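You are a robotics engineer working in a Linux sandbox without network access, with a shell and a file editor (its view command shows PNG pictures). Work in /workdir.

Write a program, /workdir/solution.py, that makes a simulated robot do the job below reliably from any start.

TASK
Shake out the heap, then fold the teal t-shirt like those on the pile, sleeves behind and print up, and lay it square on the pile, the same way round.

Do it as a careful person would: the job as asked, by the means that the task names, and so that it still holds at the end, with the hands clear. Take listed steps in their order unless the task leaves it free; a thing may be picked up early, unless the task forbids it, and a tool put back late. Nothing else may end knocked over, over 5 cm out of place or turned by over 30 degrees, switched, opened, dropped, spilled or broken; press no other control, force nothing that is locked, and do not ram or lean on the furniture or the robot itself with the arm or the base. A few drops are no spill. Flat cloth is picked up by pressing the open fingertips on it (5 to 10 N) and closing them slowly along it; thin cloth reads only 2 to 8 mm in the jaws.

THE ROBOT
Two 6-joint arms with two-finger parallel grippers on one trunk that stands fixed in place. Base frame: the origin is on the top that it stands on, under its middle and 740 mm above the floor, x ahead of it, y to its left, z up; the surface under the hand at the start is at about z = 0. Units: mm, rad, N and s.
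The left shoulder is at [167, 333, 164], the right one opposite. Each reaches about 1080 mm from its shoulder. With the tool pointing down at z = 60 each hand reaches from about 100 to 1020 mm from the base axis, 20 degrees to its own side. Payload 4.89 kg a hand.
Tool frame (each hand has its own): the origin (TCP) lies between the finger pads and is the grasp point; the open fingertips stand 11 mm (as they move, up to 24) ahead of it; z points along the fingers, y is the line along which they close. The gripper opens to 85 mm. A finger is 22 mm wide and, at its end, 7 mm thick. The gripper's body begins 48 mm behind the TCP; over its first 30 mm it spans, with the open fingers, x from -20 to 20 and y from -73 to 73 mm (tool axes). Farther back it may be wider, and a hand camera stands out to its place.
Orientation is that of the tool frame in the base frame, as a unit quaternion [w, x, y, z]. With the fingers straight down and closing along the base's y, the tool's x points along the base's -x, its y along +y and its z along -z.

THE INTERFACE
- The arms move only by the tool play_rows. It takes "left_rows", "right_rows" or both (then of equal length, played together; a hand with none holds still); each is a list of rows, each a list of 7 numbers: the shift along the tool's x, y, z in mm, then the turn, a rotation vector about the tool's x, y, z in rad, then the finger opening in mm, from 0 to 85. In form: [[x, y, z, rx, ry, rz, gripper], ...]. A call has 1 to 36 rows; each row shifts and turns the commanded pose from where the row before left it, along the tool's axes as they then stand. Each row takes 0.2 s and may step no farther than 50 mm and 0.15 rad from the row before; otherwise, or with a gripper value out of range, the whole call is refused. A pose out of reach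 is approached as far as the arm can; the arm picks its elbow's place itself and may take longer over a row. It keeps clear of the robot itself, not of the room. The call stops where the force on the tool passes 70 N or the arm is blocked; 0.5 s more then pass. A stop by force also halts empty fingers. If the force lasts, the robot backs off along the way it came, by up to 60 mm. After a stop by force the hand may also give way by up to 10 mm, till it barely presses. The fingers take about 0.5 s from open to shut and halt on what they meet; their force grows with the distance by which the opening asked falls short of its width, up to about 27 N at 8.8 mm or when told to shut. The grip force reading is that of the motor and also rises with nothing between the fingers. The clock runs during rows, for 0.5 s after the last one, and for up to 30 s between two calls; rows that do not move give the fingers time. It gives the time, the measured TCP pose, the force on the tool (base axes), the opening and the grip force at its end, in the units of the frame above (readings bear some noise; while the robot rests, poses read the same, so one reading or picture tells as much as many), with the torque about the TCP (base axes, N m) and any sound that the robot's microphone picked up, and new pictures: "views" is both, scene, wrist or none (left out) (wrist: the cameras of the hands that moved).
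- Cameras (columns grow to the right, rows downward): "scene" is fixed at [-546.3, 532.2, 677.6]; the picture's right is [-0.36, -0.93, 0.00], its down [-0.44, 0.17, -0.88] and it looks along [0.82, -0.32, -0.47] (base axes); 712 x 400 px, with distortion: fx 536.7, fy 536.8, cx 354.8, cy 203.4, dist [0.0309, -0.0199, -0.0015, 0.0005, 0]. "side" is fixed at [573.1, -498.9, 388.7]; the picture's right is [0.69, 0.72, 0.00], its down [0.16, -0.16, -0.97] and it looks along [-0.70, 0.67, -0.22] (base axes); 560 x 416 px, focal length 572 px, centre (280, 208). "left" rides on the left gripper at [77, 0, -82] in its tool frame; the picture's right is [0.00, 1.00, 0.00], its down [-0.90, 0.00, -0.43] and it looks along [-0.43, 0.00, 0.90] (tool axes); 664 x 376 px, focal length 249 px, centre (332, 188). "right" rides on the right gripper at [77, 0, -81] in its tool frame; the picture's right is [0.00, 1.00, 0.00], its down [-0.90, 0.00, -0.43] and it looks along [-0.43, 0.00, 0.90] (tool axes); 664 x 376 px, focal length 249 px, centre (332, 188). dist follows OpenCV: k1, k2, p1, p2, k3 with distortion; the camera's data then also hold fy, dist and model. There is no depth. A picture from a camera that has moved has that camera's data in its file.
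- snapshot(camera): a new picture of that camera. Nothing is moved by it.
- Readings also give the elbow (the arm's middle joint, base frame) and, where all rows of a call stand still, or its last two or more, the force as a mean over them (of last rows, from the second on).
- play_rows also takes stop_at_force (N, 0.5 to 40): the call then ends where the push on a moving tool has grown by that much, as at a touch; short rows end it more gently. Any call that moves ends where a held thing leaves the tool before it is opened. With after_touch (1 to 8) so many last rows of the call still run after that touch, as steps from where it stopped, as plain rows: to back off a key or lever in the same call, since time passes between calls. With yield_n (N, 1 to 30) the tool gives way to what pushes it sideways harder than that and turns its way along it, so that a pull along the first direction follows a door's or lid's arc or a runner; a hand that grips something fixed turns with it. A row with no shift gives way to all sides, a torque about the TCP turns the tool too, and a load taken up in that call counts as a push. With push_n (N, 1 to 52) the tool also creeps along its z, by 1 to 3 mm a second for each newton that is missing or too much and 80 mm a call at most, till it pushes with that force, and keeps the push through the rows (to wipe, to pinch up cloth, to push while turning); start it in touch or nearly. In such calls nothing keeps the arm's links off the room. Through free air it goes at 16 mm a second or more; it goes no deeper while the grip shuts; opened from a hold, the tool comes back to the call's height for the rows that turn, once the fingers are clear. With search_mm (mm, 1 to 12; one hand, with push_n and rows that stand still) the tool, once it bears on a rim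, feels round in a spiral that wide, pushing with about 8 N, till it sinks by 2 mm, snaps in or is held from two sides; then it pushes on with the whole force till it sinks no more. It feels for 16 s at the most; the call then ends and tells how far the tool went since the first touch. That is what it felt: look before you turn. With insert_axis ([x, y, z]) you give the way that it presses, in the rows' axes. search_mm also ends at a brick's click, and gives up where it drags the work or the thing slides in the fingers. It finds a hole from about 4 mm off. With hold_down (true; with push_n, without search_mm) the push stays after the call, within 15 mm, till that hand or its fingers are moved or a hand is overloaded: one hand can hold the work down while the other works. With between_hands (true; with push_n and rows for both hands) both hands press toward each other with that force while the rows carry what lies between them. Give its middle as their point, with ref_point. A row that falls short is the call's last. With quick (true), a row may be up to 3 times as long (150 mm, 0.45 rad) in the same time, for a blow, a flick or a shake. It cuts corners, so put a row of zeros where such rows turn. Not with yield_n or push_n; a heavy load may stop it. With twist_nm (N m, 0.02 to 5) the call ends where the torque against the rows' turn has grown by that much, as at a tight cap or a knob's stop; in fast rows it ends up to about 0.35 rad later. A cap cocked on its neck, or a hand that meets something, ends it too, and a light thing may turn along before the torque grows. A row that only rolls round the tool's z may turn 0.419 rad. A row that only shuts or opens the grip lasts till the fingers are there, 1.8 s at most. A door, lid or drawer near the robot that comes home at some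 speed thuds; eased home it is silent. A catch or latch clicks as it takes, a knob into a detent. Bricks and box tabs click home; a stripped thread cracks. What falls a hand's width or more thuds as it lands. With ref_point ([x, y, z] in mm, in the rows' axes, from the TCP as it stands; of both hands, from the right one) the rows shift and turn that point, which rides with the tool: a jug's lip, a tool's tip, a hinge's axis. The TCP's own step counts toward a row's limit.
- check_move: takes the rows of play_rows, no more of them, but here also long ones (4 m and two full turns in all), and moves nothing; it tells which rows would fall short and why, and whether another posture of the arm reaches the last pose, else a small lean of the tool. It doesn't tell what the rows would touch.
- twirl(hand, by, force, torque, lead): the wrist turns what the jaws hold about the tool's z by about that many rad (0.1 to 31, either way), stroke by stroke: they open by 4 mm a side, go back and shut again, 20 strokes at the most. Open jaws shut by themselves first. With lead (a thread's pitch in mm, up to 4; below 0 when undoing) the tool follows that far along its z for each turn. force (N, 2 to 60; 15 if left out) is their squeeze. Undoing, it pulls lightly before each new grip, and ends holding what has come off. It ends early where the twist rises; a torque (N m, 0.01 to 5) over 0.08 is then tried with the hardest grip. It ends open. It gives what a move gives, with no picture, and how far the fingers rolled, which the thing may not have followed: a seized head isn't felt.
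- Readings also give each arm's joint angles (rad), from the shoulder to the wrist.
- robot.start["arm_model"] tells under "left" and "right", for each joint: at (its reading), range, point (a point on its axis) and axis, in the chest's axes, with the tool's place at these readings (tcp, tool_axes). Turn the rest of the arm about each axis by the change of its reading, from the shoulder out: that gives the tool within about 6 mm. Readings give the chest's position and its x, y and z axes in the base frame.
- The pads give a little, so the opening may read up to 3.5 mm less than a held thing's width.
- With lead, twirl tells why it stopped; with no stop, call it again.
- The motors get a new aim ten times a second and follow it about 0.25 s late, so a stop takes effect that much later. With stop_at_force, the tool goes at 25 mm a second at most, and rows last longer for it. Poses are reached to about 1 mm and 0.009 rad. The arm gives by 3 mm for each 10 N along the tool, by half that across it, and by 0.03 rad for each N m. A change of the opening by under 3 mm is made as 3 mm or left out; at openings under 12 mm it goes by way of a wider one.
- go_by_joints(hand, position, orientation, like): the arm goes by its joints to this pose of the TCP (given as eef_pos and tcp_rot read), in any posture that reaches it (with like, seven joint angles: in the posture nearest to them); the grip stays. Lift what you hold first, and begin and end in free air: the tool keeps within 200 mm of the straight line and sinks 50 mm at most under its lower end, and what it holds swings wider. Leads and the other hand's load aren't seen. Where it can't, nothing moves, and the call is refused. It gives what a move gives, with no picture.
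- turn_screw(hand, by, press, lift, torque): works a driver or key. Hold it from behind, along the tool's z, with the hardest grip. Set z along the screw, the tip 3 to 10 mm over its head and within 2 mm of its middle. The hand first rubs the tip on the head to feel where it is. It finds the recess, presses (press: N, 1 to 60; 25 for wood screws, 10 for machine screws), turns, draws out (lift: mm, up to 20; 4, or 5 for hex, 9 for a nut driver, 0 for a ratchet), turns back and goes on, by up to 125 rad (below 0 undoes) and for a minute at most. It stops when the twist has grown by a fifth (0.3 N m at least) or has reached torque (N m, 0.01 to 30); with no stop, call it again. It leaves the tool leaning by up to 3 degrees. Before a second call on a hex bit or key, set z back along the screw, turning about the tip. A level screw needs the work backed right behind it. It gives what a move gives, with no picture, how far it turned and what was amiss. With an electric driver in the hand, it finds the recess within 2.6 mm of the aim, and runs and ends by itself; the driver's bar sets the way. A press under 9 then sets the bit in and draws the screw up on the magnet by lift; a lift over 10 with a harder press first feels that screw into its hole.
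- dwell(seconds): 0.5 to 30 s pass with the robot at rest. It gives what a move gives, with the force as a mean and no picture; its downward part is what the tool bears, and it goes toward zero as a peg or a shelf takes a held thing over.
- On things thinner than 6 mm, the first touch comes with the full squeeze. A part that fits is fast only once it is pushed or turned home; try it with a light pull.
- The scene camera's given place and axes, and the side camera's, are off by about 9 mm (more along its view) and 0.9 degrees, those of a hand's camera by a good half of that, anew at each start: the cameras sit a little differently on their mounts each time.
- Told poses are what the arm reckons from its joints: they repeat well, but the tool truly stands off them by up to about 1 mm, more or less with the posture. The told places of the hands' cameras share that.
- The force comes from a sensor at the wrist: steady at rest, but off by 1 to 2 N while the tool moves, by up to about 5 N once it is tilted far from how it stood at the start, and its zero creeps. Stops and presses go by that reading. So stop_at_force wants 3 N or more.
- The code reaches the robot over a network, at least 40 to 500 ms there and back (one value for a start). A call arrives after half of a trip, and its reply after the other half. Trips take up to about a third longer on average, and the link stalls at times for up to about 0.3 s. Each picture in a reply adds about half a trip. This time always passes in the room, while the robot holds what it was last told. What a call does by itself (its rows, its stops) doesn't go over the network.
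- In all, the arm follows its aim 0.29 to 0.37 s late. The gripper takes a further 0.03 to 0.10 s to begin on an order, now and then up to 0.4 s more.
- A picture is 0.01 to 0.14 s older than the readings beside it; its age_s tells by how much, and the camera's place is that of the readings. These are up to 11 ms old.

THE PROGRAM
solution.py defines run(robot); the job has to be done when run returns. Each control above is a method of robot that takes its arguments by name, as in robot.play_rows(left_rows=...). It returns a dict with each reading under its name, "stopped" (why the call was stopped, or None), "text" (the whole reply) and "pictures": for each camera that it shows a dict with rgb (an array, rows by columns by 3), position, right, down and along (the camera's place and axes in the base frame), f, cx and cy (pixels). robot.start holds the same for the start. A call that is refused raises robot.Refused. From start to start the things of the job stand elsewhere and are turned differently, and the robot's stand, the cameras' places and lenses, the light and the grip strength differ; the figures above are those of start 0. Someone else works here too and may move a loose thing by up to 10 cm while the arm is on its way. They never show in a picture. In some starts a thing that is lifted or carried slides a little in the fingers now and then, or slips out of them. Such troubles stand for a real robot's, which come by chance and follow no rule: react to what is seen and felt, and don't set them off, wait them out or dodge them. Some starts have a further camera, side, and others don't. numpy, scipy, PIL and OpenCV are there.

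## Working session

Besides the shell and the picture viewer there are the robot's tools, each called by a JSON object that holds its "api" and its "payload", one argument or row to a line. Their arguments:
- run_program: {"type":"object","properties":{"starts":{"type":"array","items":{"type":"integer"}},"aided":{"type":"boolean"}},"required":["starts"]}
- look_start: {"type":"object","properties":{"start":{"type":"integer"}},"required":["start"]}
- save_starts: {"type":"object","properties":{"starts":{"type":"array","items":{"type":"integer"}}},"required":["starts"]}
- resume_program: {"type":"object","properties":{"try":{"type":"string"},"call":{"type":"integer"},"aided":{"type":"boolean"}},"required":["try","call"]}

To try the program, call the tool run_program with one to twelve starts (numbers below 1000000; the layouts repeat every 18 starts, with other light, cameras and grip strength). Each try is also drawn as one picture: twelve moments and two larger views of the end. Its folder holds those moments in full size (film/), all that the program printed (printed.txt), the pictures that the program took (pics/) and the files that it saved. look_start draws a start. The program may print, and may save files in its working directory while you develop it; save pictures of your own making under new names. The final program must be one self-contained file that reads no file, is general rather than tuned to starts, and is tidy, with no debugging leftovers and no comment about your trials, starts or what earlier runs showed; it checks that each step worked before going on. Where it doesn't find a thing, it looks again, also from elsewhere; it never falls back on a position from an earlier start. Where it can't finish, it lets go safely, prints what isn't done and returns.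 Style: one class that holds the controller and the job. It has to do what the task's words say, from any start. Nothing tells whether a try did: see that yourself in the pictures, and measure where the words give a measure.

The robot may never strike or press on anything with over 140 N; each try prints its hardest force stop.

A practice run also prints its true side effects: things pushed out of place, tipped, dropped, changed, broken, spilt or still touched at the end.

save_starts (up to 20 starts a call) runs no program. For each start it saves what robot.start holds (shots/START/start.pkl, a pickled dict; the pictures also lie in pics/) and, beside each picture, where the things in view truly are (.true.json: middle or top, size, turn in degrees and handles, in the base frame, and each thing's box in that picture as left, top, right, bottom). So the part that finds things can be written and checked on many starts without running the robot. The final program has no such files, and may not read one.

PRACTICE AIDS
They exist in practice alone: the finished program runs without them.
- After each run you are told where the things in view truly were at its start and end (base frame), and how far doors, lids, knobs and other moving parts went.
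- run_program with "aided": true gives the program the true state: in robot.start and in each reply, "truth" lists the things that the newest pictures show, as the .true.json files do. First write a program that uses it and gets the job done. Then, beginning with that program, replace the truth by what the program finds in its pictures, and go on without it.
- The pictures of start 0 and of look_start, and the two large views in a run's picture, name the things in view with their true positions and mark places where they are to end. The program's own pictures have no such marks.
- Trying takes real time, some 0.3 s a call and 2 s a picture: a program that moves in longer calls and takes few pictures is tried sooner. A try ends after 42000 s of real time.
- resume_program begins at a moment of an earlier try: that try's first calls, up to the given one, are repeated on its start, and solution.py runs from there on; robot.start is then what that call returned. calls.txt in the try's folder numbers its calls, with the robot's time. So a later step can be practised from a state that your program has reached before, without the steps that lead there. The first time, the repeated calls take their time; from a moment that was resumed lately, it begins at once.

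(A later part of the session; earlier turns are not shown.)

```bash
cd /workdir; ls; ls dev runs
```

```text
dev
pics
runs
shots
solution.py
start0
tmp
dev:
base.py
core.py
e1.py
e2.py
e3.py
e4.py
e5.py
e6.py
fake.py
hooks.py
kin.py
mont.py
viz.py

runs:
002_start1
003_start0
004_start0
005_start0
005_start1
005_start2
005_start4
005_start6
005_start8
006_start11
006_start12
006_start13
006_start16
006_start17
006_start2
006_start4
006_start5
006_start6
006_start7
006_start8
006_start9
007_start2
```

```bash
cd /workdir; cat dev/core.py
```

```text
import itertools

import cv2
import numpy as np
from scipy.spatial.transform import Rotation

HANDS = ("left", "right")
SIDE = {"left": 1.0, "right": -1.0}
X, Y, Z, YAW, LEAN_X, LEAN_Y, GRIP = range(7)
TIP = 24.0
CELL = 2.0
GRID_X, GRID_Y = np.meshgrid(np.arange(0, 820, CELL), np.arange(-640, 780, CELL), indexing="ij")


def unit(v):
    v = np.asarray(v, float)
    return v / max(np.linalg.norm(v), 1e-9)


def across(v):
    return np.array([-v[1], v[0]])


def heading(degrees):
    return np.array([np.cos(np.radians(degrees)), np.sin(np.radians(degrees))])


def bearing(v):
    return np.degrees(np.arctan2(v[1], v[0]))


def wrap(angle, near=0.0, period=360.0):
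    return (angle - near + period / 2) % period - period / 2 + near


class Trouble(Exception):
    """A step did not come out as planned."""


class Core:
    def __init__(self, robot):
        self.robot = robot
        self.state = robot.start
        self.base = {h: np.array(robot.start.get("arm_model", {}).get(h, {}).get("point", [[60, 420 * SIDE[h]]])[0][:2], float) for h in HANDS}
        self.grip = {h: 0.0 if self.width(h) < 15 else min(85.0, self.width(h)) for h in HANDS}
        self.wall = 735.0
        self.shelf = 690.0

    def note(self, *a):
        pass

    # ------------------------------------------------------------------ arm model

    @staticmethod
    def rotations(poses):
        poses = np.atleast_2d(poses)
        zero = np.zeros(len(poses))
        lean = Rotation.from_rotvec(np.radians(np.column_stack([poses[:, LEAN_Y], -poses[:, LEAN_X], zero])))
        spin = Rotation.from_rotvec(np.radians(np.column_stack([zero, zero, poses[:, YAW]])))
        return (lean * spin).as_matrix() @ np.diag([-1.0, 1.0, -1.0])

    @staticmethod
    def retreat(opening):
        """How far the open fingertips stand behind the shut ones."""
        return 57.0 * (1 - np.sqrt(1 - (max(opening / 2 - 5, 0) / 57.0) ** 2))

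    def width(self, hand):
        return self.state[hand + "_grip_width"]

    def force(self, hand):
        return np.array(self.state[hand + "_ft_force"], float)

    def pose(self, hand):
        w, x, y, z = self.state[hand + "_tcp_rot"]
        rot = Rotation.from_quat([x, y, z, w]).as_matrix()
        tip = np.array(self.state[hand + "_eef_pos"], float) + TIP * rot[:, 2]
        lean = unit(rot[:2, 2]) * np.degrees(np.arccos(np.clip(-rot[2, 2], -1, 1)))
        upright = Rotation.from_rotvec(np.radians([-lean[1], lean[0], 0])).as_matrix() @ rot
        pan = -SIDE[hand] * np.degrees(self.state[hand + "_joint angles"][0])
        roll = SIDE[hand] * np.degrees(self.state[hand + "_joint angles"][-1])
        return np.array([*tip, wrap(bearing(-upright[:2, 0]), pan + roll), *lean, self.grip[hand]])

    def skeleton(self, hand, poses):
        """Spheres that wrap the arm at these poses, and how far each pose is from a limit (mm)."""
        poses = np.atleast_2d(poses)
        side, up = SIDE[hand], np.array([0.0, 0.0, 1.0])
        tx, ty, tz = np.moveaxis(self.rotations(poses), 2, 0)
        tip = poses[:, :3]
        wrist = tip - (242 + TIP) * tz
        foot = np.array([*self.base[hand], 164.0])
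        offset = wrist - foot
        rho = np.hypot(offset[:, 0], offset[:, 1])
        pan = np.arctan2(offset[:, 1], offset[:, 0]) + side * np.arcsin(np.minimum(134 / rho, 1))
        out = np.column_stack([np.cos(pan), np.sin(pan), 0 * pan])
        inward = side * np.cross(out, up)
        link = side * np.cross(inward, tz)
        link /= np.linalg.norm(link, axis=1, keepdims=True)
        knuckle = wrist - 100 * link
        r, h = ((knuckle - foot) * out).sum(1), knuckle[:, 2] - foot[2]
        span = np.hypot(r, h)
        rise = np.arctan2(r, h) - np.arccos(np.clip((425 ** 2 + span ** 2 - 392 ** 2) / (850 * span), -1, 1))
        elbow = foot + 425 * (np.sin(rise)[:, None] * out + np.cos(rise)[:, None] * up)
        cuff = knuckle - 127 * inward
        shoulder = foot + 138 * inward
        roll = wrap(np.degrees(np.arctan2((link * ty).sum(1), -(link * tx).sum(1))), poses[:, YAW] * -1 + np.degrees(pan))
        half = poses[:, GRIP, None] / 2
        tool = [(tip - 22 * tz + k * (half + 4) * ty, 16) for k in (-1, 1)]
        tool += [(tip - 80 * tz + k * (16 + 0.7 * half) * ty, 30) for k in (-1, 1)]
        tool += [(tip - d * tz, 44) for d in (135, 180, 225, 275)]
        tool += [(tip - 112 * tz + 84 * tx, 34), (tip - 135 * tz + 50 * tx, 22), (wrist - 50 * link, 44)]
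        fore = [(knuckle - 10 * link, 46), (knuckle - 65 * inward, 44), (cuff, 48)]
        fore += [(cuff + (elbow - cuff) * t, 42 + 14 * t) for t in (0.17, 0.34, 0.5, 0.67, 0.84, 1.0)]
        upper = [(elbow + 70 * inward, 60), (elbow + 145 * inward, 62)]
        upper += [(shoulder + (elbow - foot) * t, 48) for t in (0.17, 0.34, 0.5, 0.67, 0.84)]
        upper += [(shoulder + 10 * inward, 64), (foot + 70 * inward, 62), (foot + 0 * out, 64), (foot - 110 * up + 0 * out, 76)]
        parts = tool + fore + upper
        centres = np.stack([c for c, _ in parts], 1)
        radii = np.array([r for _, r in parts], float)
        n, m = len(tool), len(tool) + len(fore)
        own = self.gap(centres[:, :n + 1], radii[:n + 1], centres[:, m + 2:], radii[m + 2:])
        own = np.minimum(own, self.gap(centres[:, :n - 3], radii[:n - 3], centres[:, n + 3:m], radii[n + 3:m]))
        own = np.minimum(own, self.gap(centres[:, n - 3:n - 1], radii[n - 3:n - 1], centres[:, n + 2:m], radii[n + 2:m]))
        post = np.array([[[-0.08 * z, 0.0, z] for z in range(40, 960, 70)]])
        margins = [own - 12, 808 - span, span - 165, rho - 175, 3 * (168 - np.abs(roll)),
                   self.gap(centres[:, :m], radii[:m], post, np.full(post.shape[1], 50.0)) - 10,
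                   self.wall - 10 - (centres[..., 0] + radii).max(1),
                   self.shelf - 10 - (centres[..., 1] + radii).max(1)]
        return centres, radii, np.min(margins, 0)

    @staticmethod
    def gap(a, ra, b, rb):
        apart = np.linalg.norm(a[..., :, None, :] - b[..., None, :, :], axis=-1)
        return (apart - ra[:, None] - rb).min((-1, -2))

    def clearance(self, tracks):
        """The least room (mm) that the two arms have along these waypoints, the first of them left aside."""
        dense = self.sample(tracks, 45.0, 12.0)
        (a, ra, ma), (b, rb, mb) = (self.skeleton(h, dense[h]) for h in HANDS)
        room = np.array([ma, mb, self.gap(a, ra, b, rb) - 15])
        return (room[:, 1:] - np.minimum(room[:, :1], 0)).min()

    # ------------------------------------------------------------------ motion

    def complete(self, tracks):
        """Both hands' waypoints from where they stand; a hand with none, or with fewer, holds still."""
        count = max(len(t) for t in tracks.values())
        full = {}
        for hand in HANDS:
            track = [self.pose(hand), *tracks.get(hand, [])]
            full[hand] = np.array(track + track[-1:] * (count + 1 - len(track)), float)
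        return full

    @staticmethod
    def sample(tracks, step, turn):
        change = np.array([np.diff(t, axis=0) for t in tracks.values()])
        swing = np.linalg.norm(change[..., YAW:GRIP], axis=2)
        length = np.linalg.norm(change[..., :3], axis=2) + TIP * np.radians(np.linalg.norm(change[..., LEAN_X:GRIP], axis=2))
        counts = np.ceil(np.maximum(length / step, swing / turn).max(0) - 1e-6).clip(1).astype(int)
        times = np.concatenate([[0]] + [i + np.arange(1, n + 1) / n for i, n in enumerate(counts)])
        return {h: np.column_stack([np.interp(times, np.arange(len(t)), col) for col in t.T]) for h, t in tracks.items()}

    def play(self, tracks, step=110.0, turn=20.0, views="none", check=True, **options):
        """Moves the hands through their waypoints, `step` mm and `turn` degrees a row at most."""
        full = self.complete(tracks)
        if check and self.clearance(full) < -6:
            raise Trouble("no clear way for the arms")
        if step > 48 or turn > 8:
            options["quick"] = True
        rows = {}
        for hand, poses in self.sample({h: full[h] for h in tracks}, step, turn).items():
            rot = self.rotations(poses)
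            tcp = poses[:, :3] - TIP * rot[:, :, 2]
            shift = np.einsum("nji,nj->ni", rot[:-1], np.diff(tcp, axis=0))
            twist = Rotation.from_matrix(rot[:-1].transpose(0, 2, 1) @ rot[1:]).as_rotvec()
            rows[hand + "_rows"] = np.column_stack([shift, twist, poses[1:, GRIP].clip(0, 85)]).tolist()
        count = len(next(iter(rows.values())))
        for first in range(0, count, 36):
            part = {k: v[first:first + 36] for k, v in rows.items()}
            self.state = self.robot.play_rows(**part, views=views if first + 36 >= count else "none", **options)
            for hand in tracks:
                self.grip[hand] = part[hand + "_rows"][-1][-1]
            self.note("state")
            if self.state["stopped"]:
                break
        if self.state["stopped"] and "stop_at_force" not in options:
            raise Trouble(self.state["stopped"])
        if not options.keys() & {"stop_at_force", "push_n"}:
            if any(np.linalg.norm(self.pose(h)[:3] - full[h][-1, :3]) > 25 for h in tracks):
                raise Trouble("a hand fell short")

    @staticmethod
    def vary(pose, shift=(0, 0, 0), z=None, grip=None):
        pose = np.array(pose, float)
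        pose[:len(shift)] += shift
        if z is not None:
            pose[Z] = z
        if grip is not None:
            pose[GRIP] = grip
        return pose

    def route(self, goals, height):
        """A clear way to these poses that crosses the table no lower than `height`, or None."""
        now = {h: self.pose(h) for h in goals}
        rise = {h: self.vary(now[h], z=max(now[h][Z], height)) for h in goals}
        over = {h: self.vary(goals[h], z=max(goals[h][Z], height)) for h in goals}
        ways = [{h: [rise[h], over[h], goals[h]] for h in goals}]
        for first in goals:
            ways.append({h: [rise[h], over[h] if h == first else rise[h], over[h], goals[h]] for h in goals})
        for first in (None, *goals):
            home = {h: np.array([430, 60 + 300 * SIDE[h], 330, -20 * SIDE[h], 0, 0, now[h][GRIP]]) for h in goals}
            ways.append({h: [rise[h], home[h] if first in (None, h) else rise[h], home[h], over[h], goals[h]] for h in goals})
        for way in ways:
            moving = [i for i in range(len(next(iter(way.values()))))
                      if any(np.abs(way[h][i] - (way[h][i - 1] if i else now[h])).max() > 0.5 for h in goals)]
            way = {h: [way[h][i] for i in moving or [-1]] for h in goals}
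            if self.clearance(self.complete(way)) >= -3:
                return way
        return None

    def travel(self, goals, height=150.0, views="none"):
        way = self.route(goals, height)
        if way is None:
            raise Trouble("no clear way for the arms")
        self.play(way, step=130, turn=24, views=views)

    # ------------------------------------------------------------------ grasping

    def grasp_options(self, hand, point, closing, opening):
        poses = []
        pan = bearing(point - self.base[hand]) + 15 * SIDE[hand]
        for flip, lean in itertools.product((0, 180), (0, 12, -12, 24, -24)):
            yaw = wrap(bearing(closing) - 90 + flip, pan)
            poses.append([*point, 0, yaw, *(lean * heading(yaw)), opening])
        poses = np.array(poses)
        centres, radii, margin = self.skeleton(hand, poses)
        cost = np.hypot(poses[:, LEAN_X], poses[:, LEAN_Y]) + np.abs(poses[:, YAW] - pan) / 12 - np.minimum(margin, 30) / 3
        keep = margin > 0
        return poses[keep], centres[keep], radii, cost[keep]

    def plan_grasp(self, spots, opening, sequel, orders=None):
        """Picks hands and postures for pinching at the spots (point, closing direction) and for what follows.

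        sequel(grasps, spot_of) gives the waypoints after the pinch, or None. Returns (grasps, waypoints, spot_of).
        """
        choices = []
        for order in orders or itertools.permutations(HANDS, len(spots)):
            options = [self.grasp_options(h, *spot, opening) for h, spot in zip(order, spots)]
            if any(len(o[0]) == 0 for o in options):
                continue
            reach = sum(np.linalg.norm(spot[0] - self.base[h]) for h, spot in zip(order, spots)) / 15
            if len(order) == 1:
                poses, _, _, cost = options[0]
                choices += [(c + reach, order, [p]) for p, c in zip(poses, cost)]
                continue
            (pa, a, ra, ca), (pb, b, rb, cb) = options
            room = self.gap(a[:, None], ra, b[None], rb) - 20
            choices += [(ca[i] + cb[j] + reach - min(room[i, j], 40) / 3, order, [pa[i], pb[j]]) for i, j in np.argwhere(room > 0)]
        for _, order, poses in sorted(choices, key=lambda c: c[0])[:60]:
            grasps, spot_of = dict(zip(order, poses)), dict(zip(order, range(len(order))))
            after = sequel({h: self.vary(p, grip=0) for h, p in grasps.items()}, spot_of)
            if after is None:
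                continue
            hover = {h: self.vary(grasps[h], z=25) if h in grasps else self.rest(h) for h in HANDS}
            length = len(next(iter(after.values())))
            path = {h: np.array([hover[h], *after.get(h, [hover[h]] * length)]) for h in HANDS}
            if self.clearance(path) > 0 and self.route(hover, 150) is not None:
                return grasps, after, spot_of
        return None

    def rest(self, hand):
        return np.array([420, 60 + 400 * SIDE[hand], 380, 0, 0, 0, 85.0])

    def pinch(self, grasps, press=7.0):
        """Sets the open fingertips down at the grasp poses and closes them along the cloth."""
        floor = {}
        for hand, pose in grasps.items():
            lean = np.radians(np.hypot(pose[LEAN_X], pose[LEAN_Y]))
            floor[hand] = 10 * np.sin(lean) - self.retreat(pose[GRIP]) * np.cos(lean)
        self.travel({h: self.vary(grasps[h], z=floor[h] + 20) if h in grasps else self.rest(h) for h in HANDS})
        self.play({h: [self.vary(p, z=floor[h] - 0.5)] for h, p in grasps.items()}, step=5.5, turn=8, check=False, stop_at_force=6)
        high = {h: p for h, p in grasps.items() if self.pose(h)[Z] > floor[h] + 3.5 and self.force(h)[2] < 3}
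        if high:
            self.play({h: [self.vary(p, z=floor[h] - 0.5)] for h, p in high.items()}, step=5.5, turn=8, check=False, stop_at_force=6)
        if any(self.pose(h)[Z] > floor[h] + 22 for h in grasps):
            raise Trouble("something lies under the fingers")
        tracks = {}
        for hand, pose in grasps.items():
            now, wiggle = self.pose(hand), 1.3 * heading(pose[YAW])
            tracks[hand] = [self.vary(now, wiggle * (i % 2 == 0), grip=pose[GRIP] * part) for i, part in enumerate((1, 0.68, 0.36, 0, 0))]
        self.play(tracks, step=40, turn=8, check=False, push_n=press)

    # ------------------------------------------------------------------ seeing

    @staticmethod
    def project(picture, points):
        d = points - picture["position"]
        depth = np.maximum(d @ picture["along"], 1.0)
        return d @ picture["right"] / depth, d @ picture["down"] / depth

    def plan_view(self, picture, z=0.0):
        """The picture spread over the grid at height z, white-balanced on the table, and where it is valid."""
        u, v = self.project(picture, np.stack([GRID_X, GRID_Y, np.full_like(GRID_X, z)], -1))
        col, row = picture["cx"] + picture["f"] * u - 0.5, picture["cy"] + picture["f"] * v - 0.5
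        rows, cols = picture["rgb"].shape[:2]
        valid = (col > 0) & (col < cols - 1) & (row > 0) & (row < rows - 1)
        valid &= (v < 0.13) | ((np.abs(u) < 0.27) & (v < 0.62)) | (v < 0.13 + 0.62 * (np.abs(u) - 0.62))
        rgb = cv2.GaussianBlur(picture["rgb"].astype(np.float32), (0, 0), 0.6)
        view = cv2.remap(rgb, col.astype(np.float32), row.astype(np.float32), cv2.INTER_LINEAR)
        sample = view[valid & (GRID_X > 100) & (GRID_X < 720) & (np.abs(GRID_Y) < 450)][::7]
        grey = sample[np.ptp(sample, axis=1) < 0.3 * sample.max(1)]
        white = np.median(grey if len(grey) > 200 else sample, axis=0)
        return view / np.maximum(white, 1), valid

    @staticmethod
    def colours(view):
        """How teal and how warm (the print's orange and yellow) each cell is, from 0 to 1."""
        r, g, b = np.moveaxis(view, -1, 0)
        teal = np.clip((g - r) / (g + r + 0.06) / 0.27, 0, 1) * (b < 1.16 * g + 0.02)
        warm = np.clip(((r - b) / (r + b + 0.06) - 0.08) / 0.3, 0, 1) * (r > 0.55)
        return teal, warm

    @staticmethod
    def blobs(mask, least=4000.0):
        mask = cv2.morphologyEx(mask.astype(np.uint8), cv2.MORPH_OPEN, np.ones((3, 3), np.uint8))
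        mask = cv2.morphologyEx(mask, cv2.MORPH_CLOSE, np.ones((3, 3), np.uint8))
        found = []
        for contour in cv2.findContours(mask, cv2.RETR_EXTERNAL, cv2.CHAIN_APPROX_NONE)[0]:
            if cv2.contourArea(contour) * CELL ** 2 > least:
                found.append(cv2.drawContours(np.zeros_like(mask), [contour], 0, 1, -1) > 0)
        return sorted(found, key=lambda m: -m.sum())

    @staticmethod
    def cells(mask):
        return np.column_stack([GRID_X[mask], GRID_Y[mask]])

    @staticmethod
    def grown(mask, by):
        size = 2 * int(round(abs(by) / CELL)) + 1
        disc = cv2.getStructuringElement(cv2.MORPH_ELLIPSE, (size, size))
        return (cv2.dilate if by > 0 else cv2.erode)(mask.astype(np.uint8), disc) > 0

    @staticmethod
    def outline(mask):
        contour = max(cv2.findContours(mask.astype(np.uint8), cv2.RETR_EXTERNAL, cv2.CHAIN_APPROX_NONE)[0], key=len)[:, 0]
        return np.column_stack([GRID_X[contour[:, 1], 0], GRID_Y[0, contour[:, 0]]])

    def merge(self, pictures, z=2.0):
        """Cloth and print over the grid, as the pictures show them together."""
        total, cloth, ink = 1e-6, 0, 0
        for picture in pictures:
            view, valid = self.plan_view(picture, z)
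            teal, warm = self.colours(view)
            total, cloth, ink = total + valid, cloth + np.maximum(teal, warm) * valid, ink + warm * valid
        table = (GRID_X > 30) & (GRID_X < 790) & (GRID_Y < 590) & (GRID_Y > -560)
        return (cloth / total > 0.52) & table, (ink / total > 0.4) & table

    def corners(self, mask, radius=36.0):
        """The outline's jutting points: (point, outward direction, share of a disc round it that is cloth)."""
        rim, inside = self.outline(mask), self.cells(mask)[::2]
        size = 2 * int(radius / CELL) + 1
        disc = cv2.getStructuringElement(cv2.MORPH_ELLIPSE, (size, size)).astype(np.float32)
        cover = cv2.filter2D(mask.astype(np.float32), -1, disc / disc.sum())
        share = cover[np.round((rim[:, 0] - GRID_X[0, 0]) / CELL).astype(int), np.round((rim[:, 1] - GRID_Y[0, 0]) / CELL).astype(int)]
        found = []
        for i in np.argsort(share):
            if share[i] > 0.44:
                break
            if all(np.linalg.norm(rim[i] - c[0]) > 45 for c in found):
                near = inside[np.linalg.norm(inside - rim[i], axis=1) < 45]
                found.append((rim[i], unit(rim[i] - near.mean(0)), share[i]))
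        return found
```

```bash
cd /workdir; cat dev/hooks.py dev/e6.py; cat dev/viz.py dev/mont.py
```

```text
import os, time, pickle
START = int(os.getcwd().split('start')[-1].split('_')[0]) if 'start' in os.getcwd() else -1
def log(*a):
    with open('log.txt','a') as f: print(*[np.round(x,1).tolist() if isinstance(x,(np.ndarray,float)) else x for x in a],file=f)
class DevMixin:
    T0=time.time()
    def note(self,*a):
        if a and a[0]=='state':
            L=self.state
            log('#%d t=%.1f w=%d'%(self.robot._n-1,L['time_s'],time.time()-self.T0),(L['stopped'] or '').split(';')[0][:70],*[f"{h[0]}:{self.pose(h)[:6].round().astype(int).tolist()} F{L[h+'_ft_force']} g{L[h+'_grip_width']}".replace(', ',',') for h in HANDS],*[l[:140] for l in L['text'].split('\n') if 'reach' in l or 'sound' in l or 'leant' in l])
            t=self.truth()
            if t: log('   T',t['own_corners'],t['neck'],t['lies_open'],t['top_z'])
        elif a and a[0]=='dump':
            self.k=getattr(self,'k',0)+1
            d=dict(a[1]); d['truth']=self.state.get('truth'); d['call']=self.robot._n-1
            pickle.dump(d,open('look%02d.pkl'%self.k,'wb')); log('dump',self.k)
        else: log(*a)
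    def truth(self,name='teal t-shirt'):
        for t in self.state.get('truth',[]):
            if t['name']==name: return t
class Job(DevMixin,Core):
    def look(self):
        self.travel({h:np.array([450,self.yc+140*SIDE[h],490,0,-9,0,85.]) for h in HANDS},views='wrist')
        pics=[self.state['pictures'][h] for h in HANDS]
        cloth,ink=self.merge(pics)
        B=self.blobs(cloth&~self.pile)
        self.note('dump',dict(pics=pics,pile=self.pile))
        return B[0],ink&B[0]
    def hang_path(self,grasps,outward,d1,x=430,H=520):
        l,r=grasps['left'],grasps['right']
        mid0=(l[:2]+r[:2])/2; d0=np.linalg.norm(l[:2]-r[:2]); a0=wrap(bearing(l[:2]-r[:2]),90)
        out={h:[self.vary(grasps[h],z=60)] for h in HANDS}
        for t,z in ((0.15,190),(0.4,330),(0.7,450),(1,H)):
            mid=mid0+(np.array([x,self.yc])-mid0)*t; u=heading(a0+(90-a0)*t); d=d0+(max(d0,d1)-d0)*t
            for h in HANDS:
                g=grasps[h]; spin=90-a0+wrap(90*SIDE[h]-bearing(outward[h])-(90-a0))*0.8
                out[h].append(np.array([*(mid+SIDE[h]*u*d/2),z,g[YAW]+spin*t,*(g[4:6]*(1-t)),0]))
        return out
    def two(self,spots,d1=0,inset=17,w=42,H=510,x1=668):
        sp=[(p-inset*o,across(o)) for p,o in spots]
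        plan=self.plan_grasp(sp,w,lambda g,k:self.hang_path(g,{h:spots[k[h]][1] for h in HANDS},d1,H=H))
        if plan is None: raise Trouble('no plan')
        grasps,after,k=plan; log('grasp',*[grasps[h] for h in HANDS])
        self.pinch(grasps)
        self.play(after,step=80,turn=20)
        if min(self.width(h) for h in HANDS)<0.8: log('EMPTY')
        else:
            room=(620-np.linalg.norm(self.pose('left')[:2]-self.pose('right')[:2]))/2
            self.play({h:[self.vary(self.pose(h),(0,SIDE[h]*room))] for h in HANDS},step=10,turn=8,check=False,stop_at_force=3)
        d=np.linalg.norm(self.pose('left')[:2]-self.pose('right')[:2])-10; log('stretched',d)
        P={h:self.pose(h) for h in HANDS}
        for h in HANDS: P[h][Y]=self.yc+SIDE[h]*d/2
        at=lambda h,x,z:np.array([x,P[h][Y],z,*P[h][3:]])
        self.play({h:[at(h,430,z) for z in (H-110,H,H-110,H)] for h in HANDS},step=149)
        for x0 in range(170,400,20):
            z0=min(H,x1-50-x0+10)
            tr={h:[at(h,x0,H),at(h,x0,z0),at(h,x1-70,45),at(h,x1,22)] for h in HANDS}
            if self.clearance(self.complete(tr))>0: break
        log('x0',x0)
        self.play(tr,step=62)
        self.play({h:[self.vary(self.pose(h),(1.5,0,-8),grip=45),self.vary(self.pose(h),(0,0,-6),grip=45),self.vary(self.pose(h),(0,0,30),grip=45)] for h in HANDS},step=40,turn=8,check=False)
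        return [self.pose(h)[:2] for h in HANDS],d
    def one(self,spot,inset=17,w=45):
        p,o=spot
        def seq(g,k):
            (h,q),=g.items(); s=SIDE[h]; ye=self.yc+s*230
            yaw=wrap(90*s-bearing(o))*0.6+q[YAW]
            return {h:[self.vary(q,z=60),np.array([max(q[0],330),q[1],300,q[YAW],0,0,0]),np.array([430,self.yc-s*130,570,yaw,20,-s*20,0]),np.array([470,self.yc-s*230,540,yaw,20,-s*25,0]),np.array([520,ye-s*50,60,yaw,0,0,0]),np.array([530,ye,25,yaw,0,0,0])]}
        plan=self.plan_grasp([(p-inset*o,across(o))],w,seq)
        if plan is None: raise Trouble('no plan')
        grasps,after,k=plan; (h,tr),=after.items()
        self.pinch(grasps)
        top=tr[2]; low=self.vary(top,(0,0,-120))
        self.play({h:tr[:3]},step=90); self.play({h:[low,top,low,top]},step=149); self.play({h:tr[3:]},step=70)
        self.play({h:[self.vary(self.pose(h),(1.5,0,-8),grip=45),self.vary(self.pose(h),(0,0,-6),grip=45),self.vary(self.pose(h),(0,0,30),grip=45)]},step=40,turn=8,check=False)
        return self.pose(h)[:2]
    def run(self):
        self.yc=100
        self.travel({'left':np.array([380,280,490,0,-20,0,85.]),'right':np.array([380,-150,490,0,-20,0,85.])},views='wrist')
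        pics=[self.state['pictures'][h] for h in HANDS]
        cloth,ink=self.merge(pics); B=self.blobs(cloth); heap=max(B,key=lambda m:GRID_Y[m].mean()*(GRID_Y[m].mean()<400))
        pile=np.zeros_like(heap)
        for p in pics:
            for m in self.blobs(self.merge([p])[0]&~self.grown(heap,50)&(GRID_Y<0))[:1]: pile|=m
        self.pile=self.grown(pile,14)
        tub=self.truth('washing tub'); self.yc=(GRID_Y[pile].max()+tub['centre'][1]-125)/2; log('yc',self.yc)
        cs=self.corners(heap); held=None; variant=START%2
        if START%3:
            c=min(cs,key=lambda c:c[2]-0.0005*c[0][0]); end=self.one(c[:2])
            m,ink=self.look(); cs=self.corners(m)
            far=max(cs,key=lambda c:np.linalg.norm(c[0]-end)); near=max(cs,key=lambda c:np.linalg.norm(c[0]-far[0]))
            pairs=[(far,near)]
        else:
            pairs=sorted(itertools.combinations(cs,2),key=lambda ab:-np.linalg.norm(ab[0][0]-ab[1][0])+150*(ab[0][2]+ab[1][2]))
        opened=0
        for rnd in range(5):
            done=False
            for a,b in pairs[:6]:
                try: held,d=self.two([a[:2],b[:2]],w=38); done=True; break
                except Trouble as e:
                    log('TROUBLE',str(e))
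                    if 'no plan' not in str(e):
                        for h in HANDS: self.grip[h]=60
                        self.travel({h:self.vary(self.pose(h),z=max(200,self.pose(h)[Z]),grip=60) for h in HANDS}); done=True; held=None; break
            if not done: print('stuck'); return
            m,ink=self.look(); t=self.truth(); cs=self.corners(m)
            print(rnd,round(d),t['lies_open'],int(m.sum()*4/1000),end=' | ')
            if opened>=2: break
            own=np.array(t['own_corners'])[:,:2]
            nearest=lambda q:min(cs,key=lambda c:np.linalg.norm(c[0]-q))
            if t['lies_open']>0.62 and np.linalg.norm(own[0]-own[1])>230:
                opened+=1; pairs=[(nearest(own[0]),nearest(own[1]))]; log('HEM'); continue
            if held is None:
                pairs=sorted(itertools.combinations(cs,2),key=lambda ab:-np.linalg.norm(ab[0][0]-ab[1][0])); continue
            ends=[nearest(q) for q in held]
            depth=lambda c:held[0][0]-c[0][0]
            rest=sorted([c for c in cs if all(c is not e for e in ends)],key=lambda c:-depth(c)+200*c[2])
            apex=rest[0]
            second=[c for c in rest[1:] if depth(c)>0.55*depth(apex) and np.linalg.norm(c[0]-apex[0])>220 and c[2]<0.36]
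            ends.sort(key=lambda c:np.linalg.norm(c[0]-apex[0])*(-1 if variant or d<500 else 1))
            pairs=[(apex,c) for c in second+ends if np.linalg.norm(c[0]-apex[0])>150]
        print(time.time()-self.T0)
def run(robot):
    try: Job(robot).run()
    except Trouble as e: print('TROUBLE',e)
import numpy as np, cv2, json
def load(p):
    p=p[:-4] if p.endswith('.png') else p
    d=json.load(open(p+'.json')); d={k:(np.array(v) if isinstance(v,list) else v) for k,v in d.items()}
    d['rgb']=cv2.imread(p+'.png')[:,:,::-1].copy(); return d
def project(c,P):
    d=np.asarray(P,float)-c['position']
    z=d@c['along']; x=d@c['right']/z; y=d@c['down']/z
    if 'dist' in c:
        k1,k2,p1,p2,k3=c['dist']; r2=x*x+y*y; f=1+k1*r2+k2*r2**2+k3*r2**3
        x,y=x*f+2*p1*x*y+p2*(r2+2*x*x), y*f+p1*(r2+2*y*y)+2*p2*x*y
    return np.stack([c['cx']+c['f']*x, c['cy']+c.get('fy',c['f'])*y],-1), z
def ortho(c,z=0,res=1.5,xr=(-120,800),yr=(-600,780),grid=True):
    xs=np.arange(xr[1],xr[0],-res); ys=np.arange(yr[1],yr[0],-res)
    X,Y=np.meshgrid(xs,ys,indexing='ij')
    uv,d=project(c,np.stack([X,Y,np.full_like(X,z)],-1)); uv[d<1]=-10
    im=cv2.remap(c['rgb'],(uv[...,0]-.5).astype('f4'),(uv[...,1]-.5).astype('f4'),cv2.INTER_CUBIC)
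    im=(255*(im/255.)**0.75).astype(np.uint8)
    if grid:
        for x in range(int(np.ceil(xr[0]/100))*100,int(xr[1])+1,100):
            v=int((xr[1]-x)/res); cv2.putText(im,str(x),(0,v),0,0.4,(255,255,0),1)
            for y in range(int(np.ceil(yr[0]/100))*100,int(yr[1])+1,100):
                u=int((yr[1]-y)/res); cv2.drawMarker(im,(u,v),(255,0,0),cv2.MARKER_CROSS,5)
                cv2.putText(im,str(y),(u,10),0,0.4,(255,255,0),1)
    return im
def save(p,im): cv2.imwrite(p,im[:,:,::-1])
import sys, cv2, numpy as np, os
out=sys.argv[1]; cols=int(sys.argv[2]); sc=float(sys.argv[3]); fs=sys.argv[4:]
ims=[cv2.imread(f) for f in fs]
ims=[cv2.resize(i,None,fx=sc,fy=sc,interpolation=cv2.INTER_AREA if sc<1 else cv2.INTER_CUBIC) for i in ims]
g=float(os.environ.get('G',0.75))
W=max(i.shape[1] for i in ims);H=max(i.shape[0] for i in ims)
rows=(len(ims)+cols-1)//cols
M=np.zeros((rows*H,cols*W,3),np.uint8)
for k,(i,f) in enumerate(zip(ims,fs)):
    i=(255*(i/255.)**g).astype(np.uint8)
    cv2.putText(i,os.path.basename(f)[:-4] if not os.environ.get('D') else '/'.join(f.split('/')[-3:])[:-4].replace('/pics',''),(4,14),0,0.5,(0,255,255),1)
    M[(k//cols)*H:(k//cols)*H+i.shape[0],(k%cols)*W:(k%cols)*W+i.shape[1]]=i
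cv2.imwrite(out,M)
```

```bash
cd /workdir; cat dev/core.py dev/hooks.py dev/e6.py | diff - solution.py && echo same
```

```text
same
```

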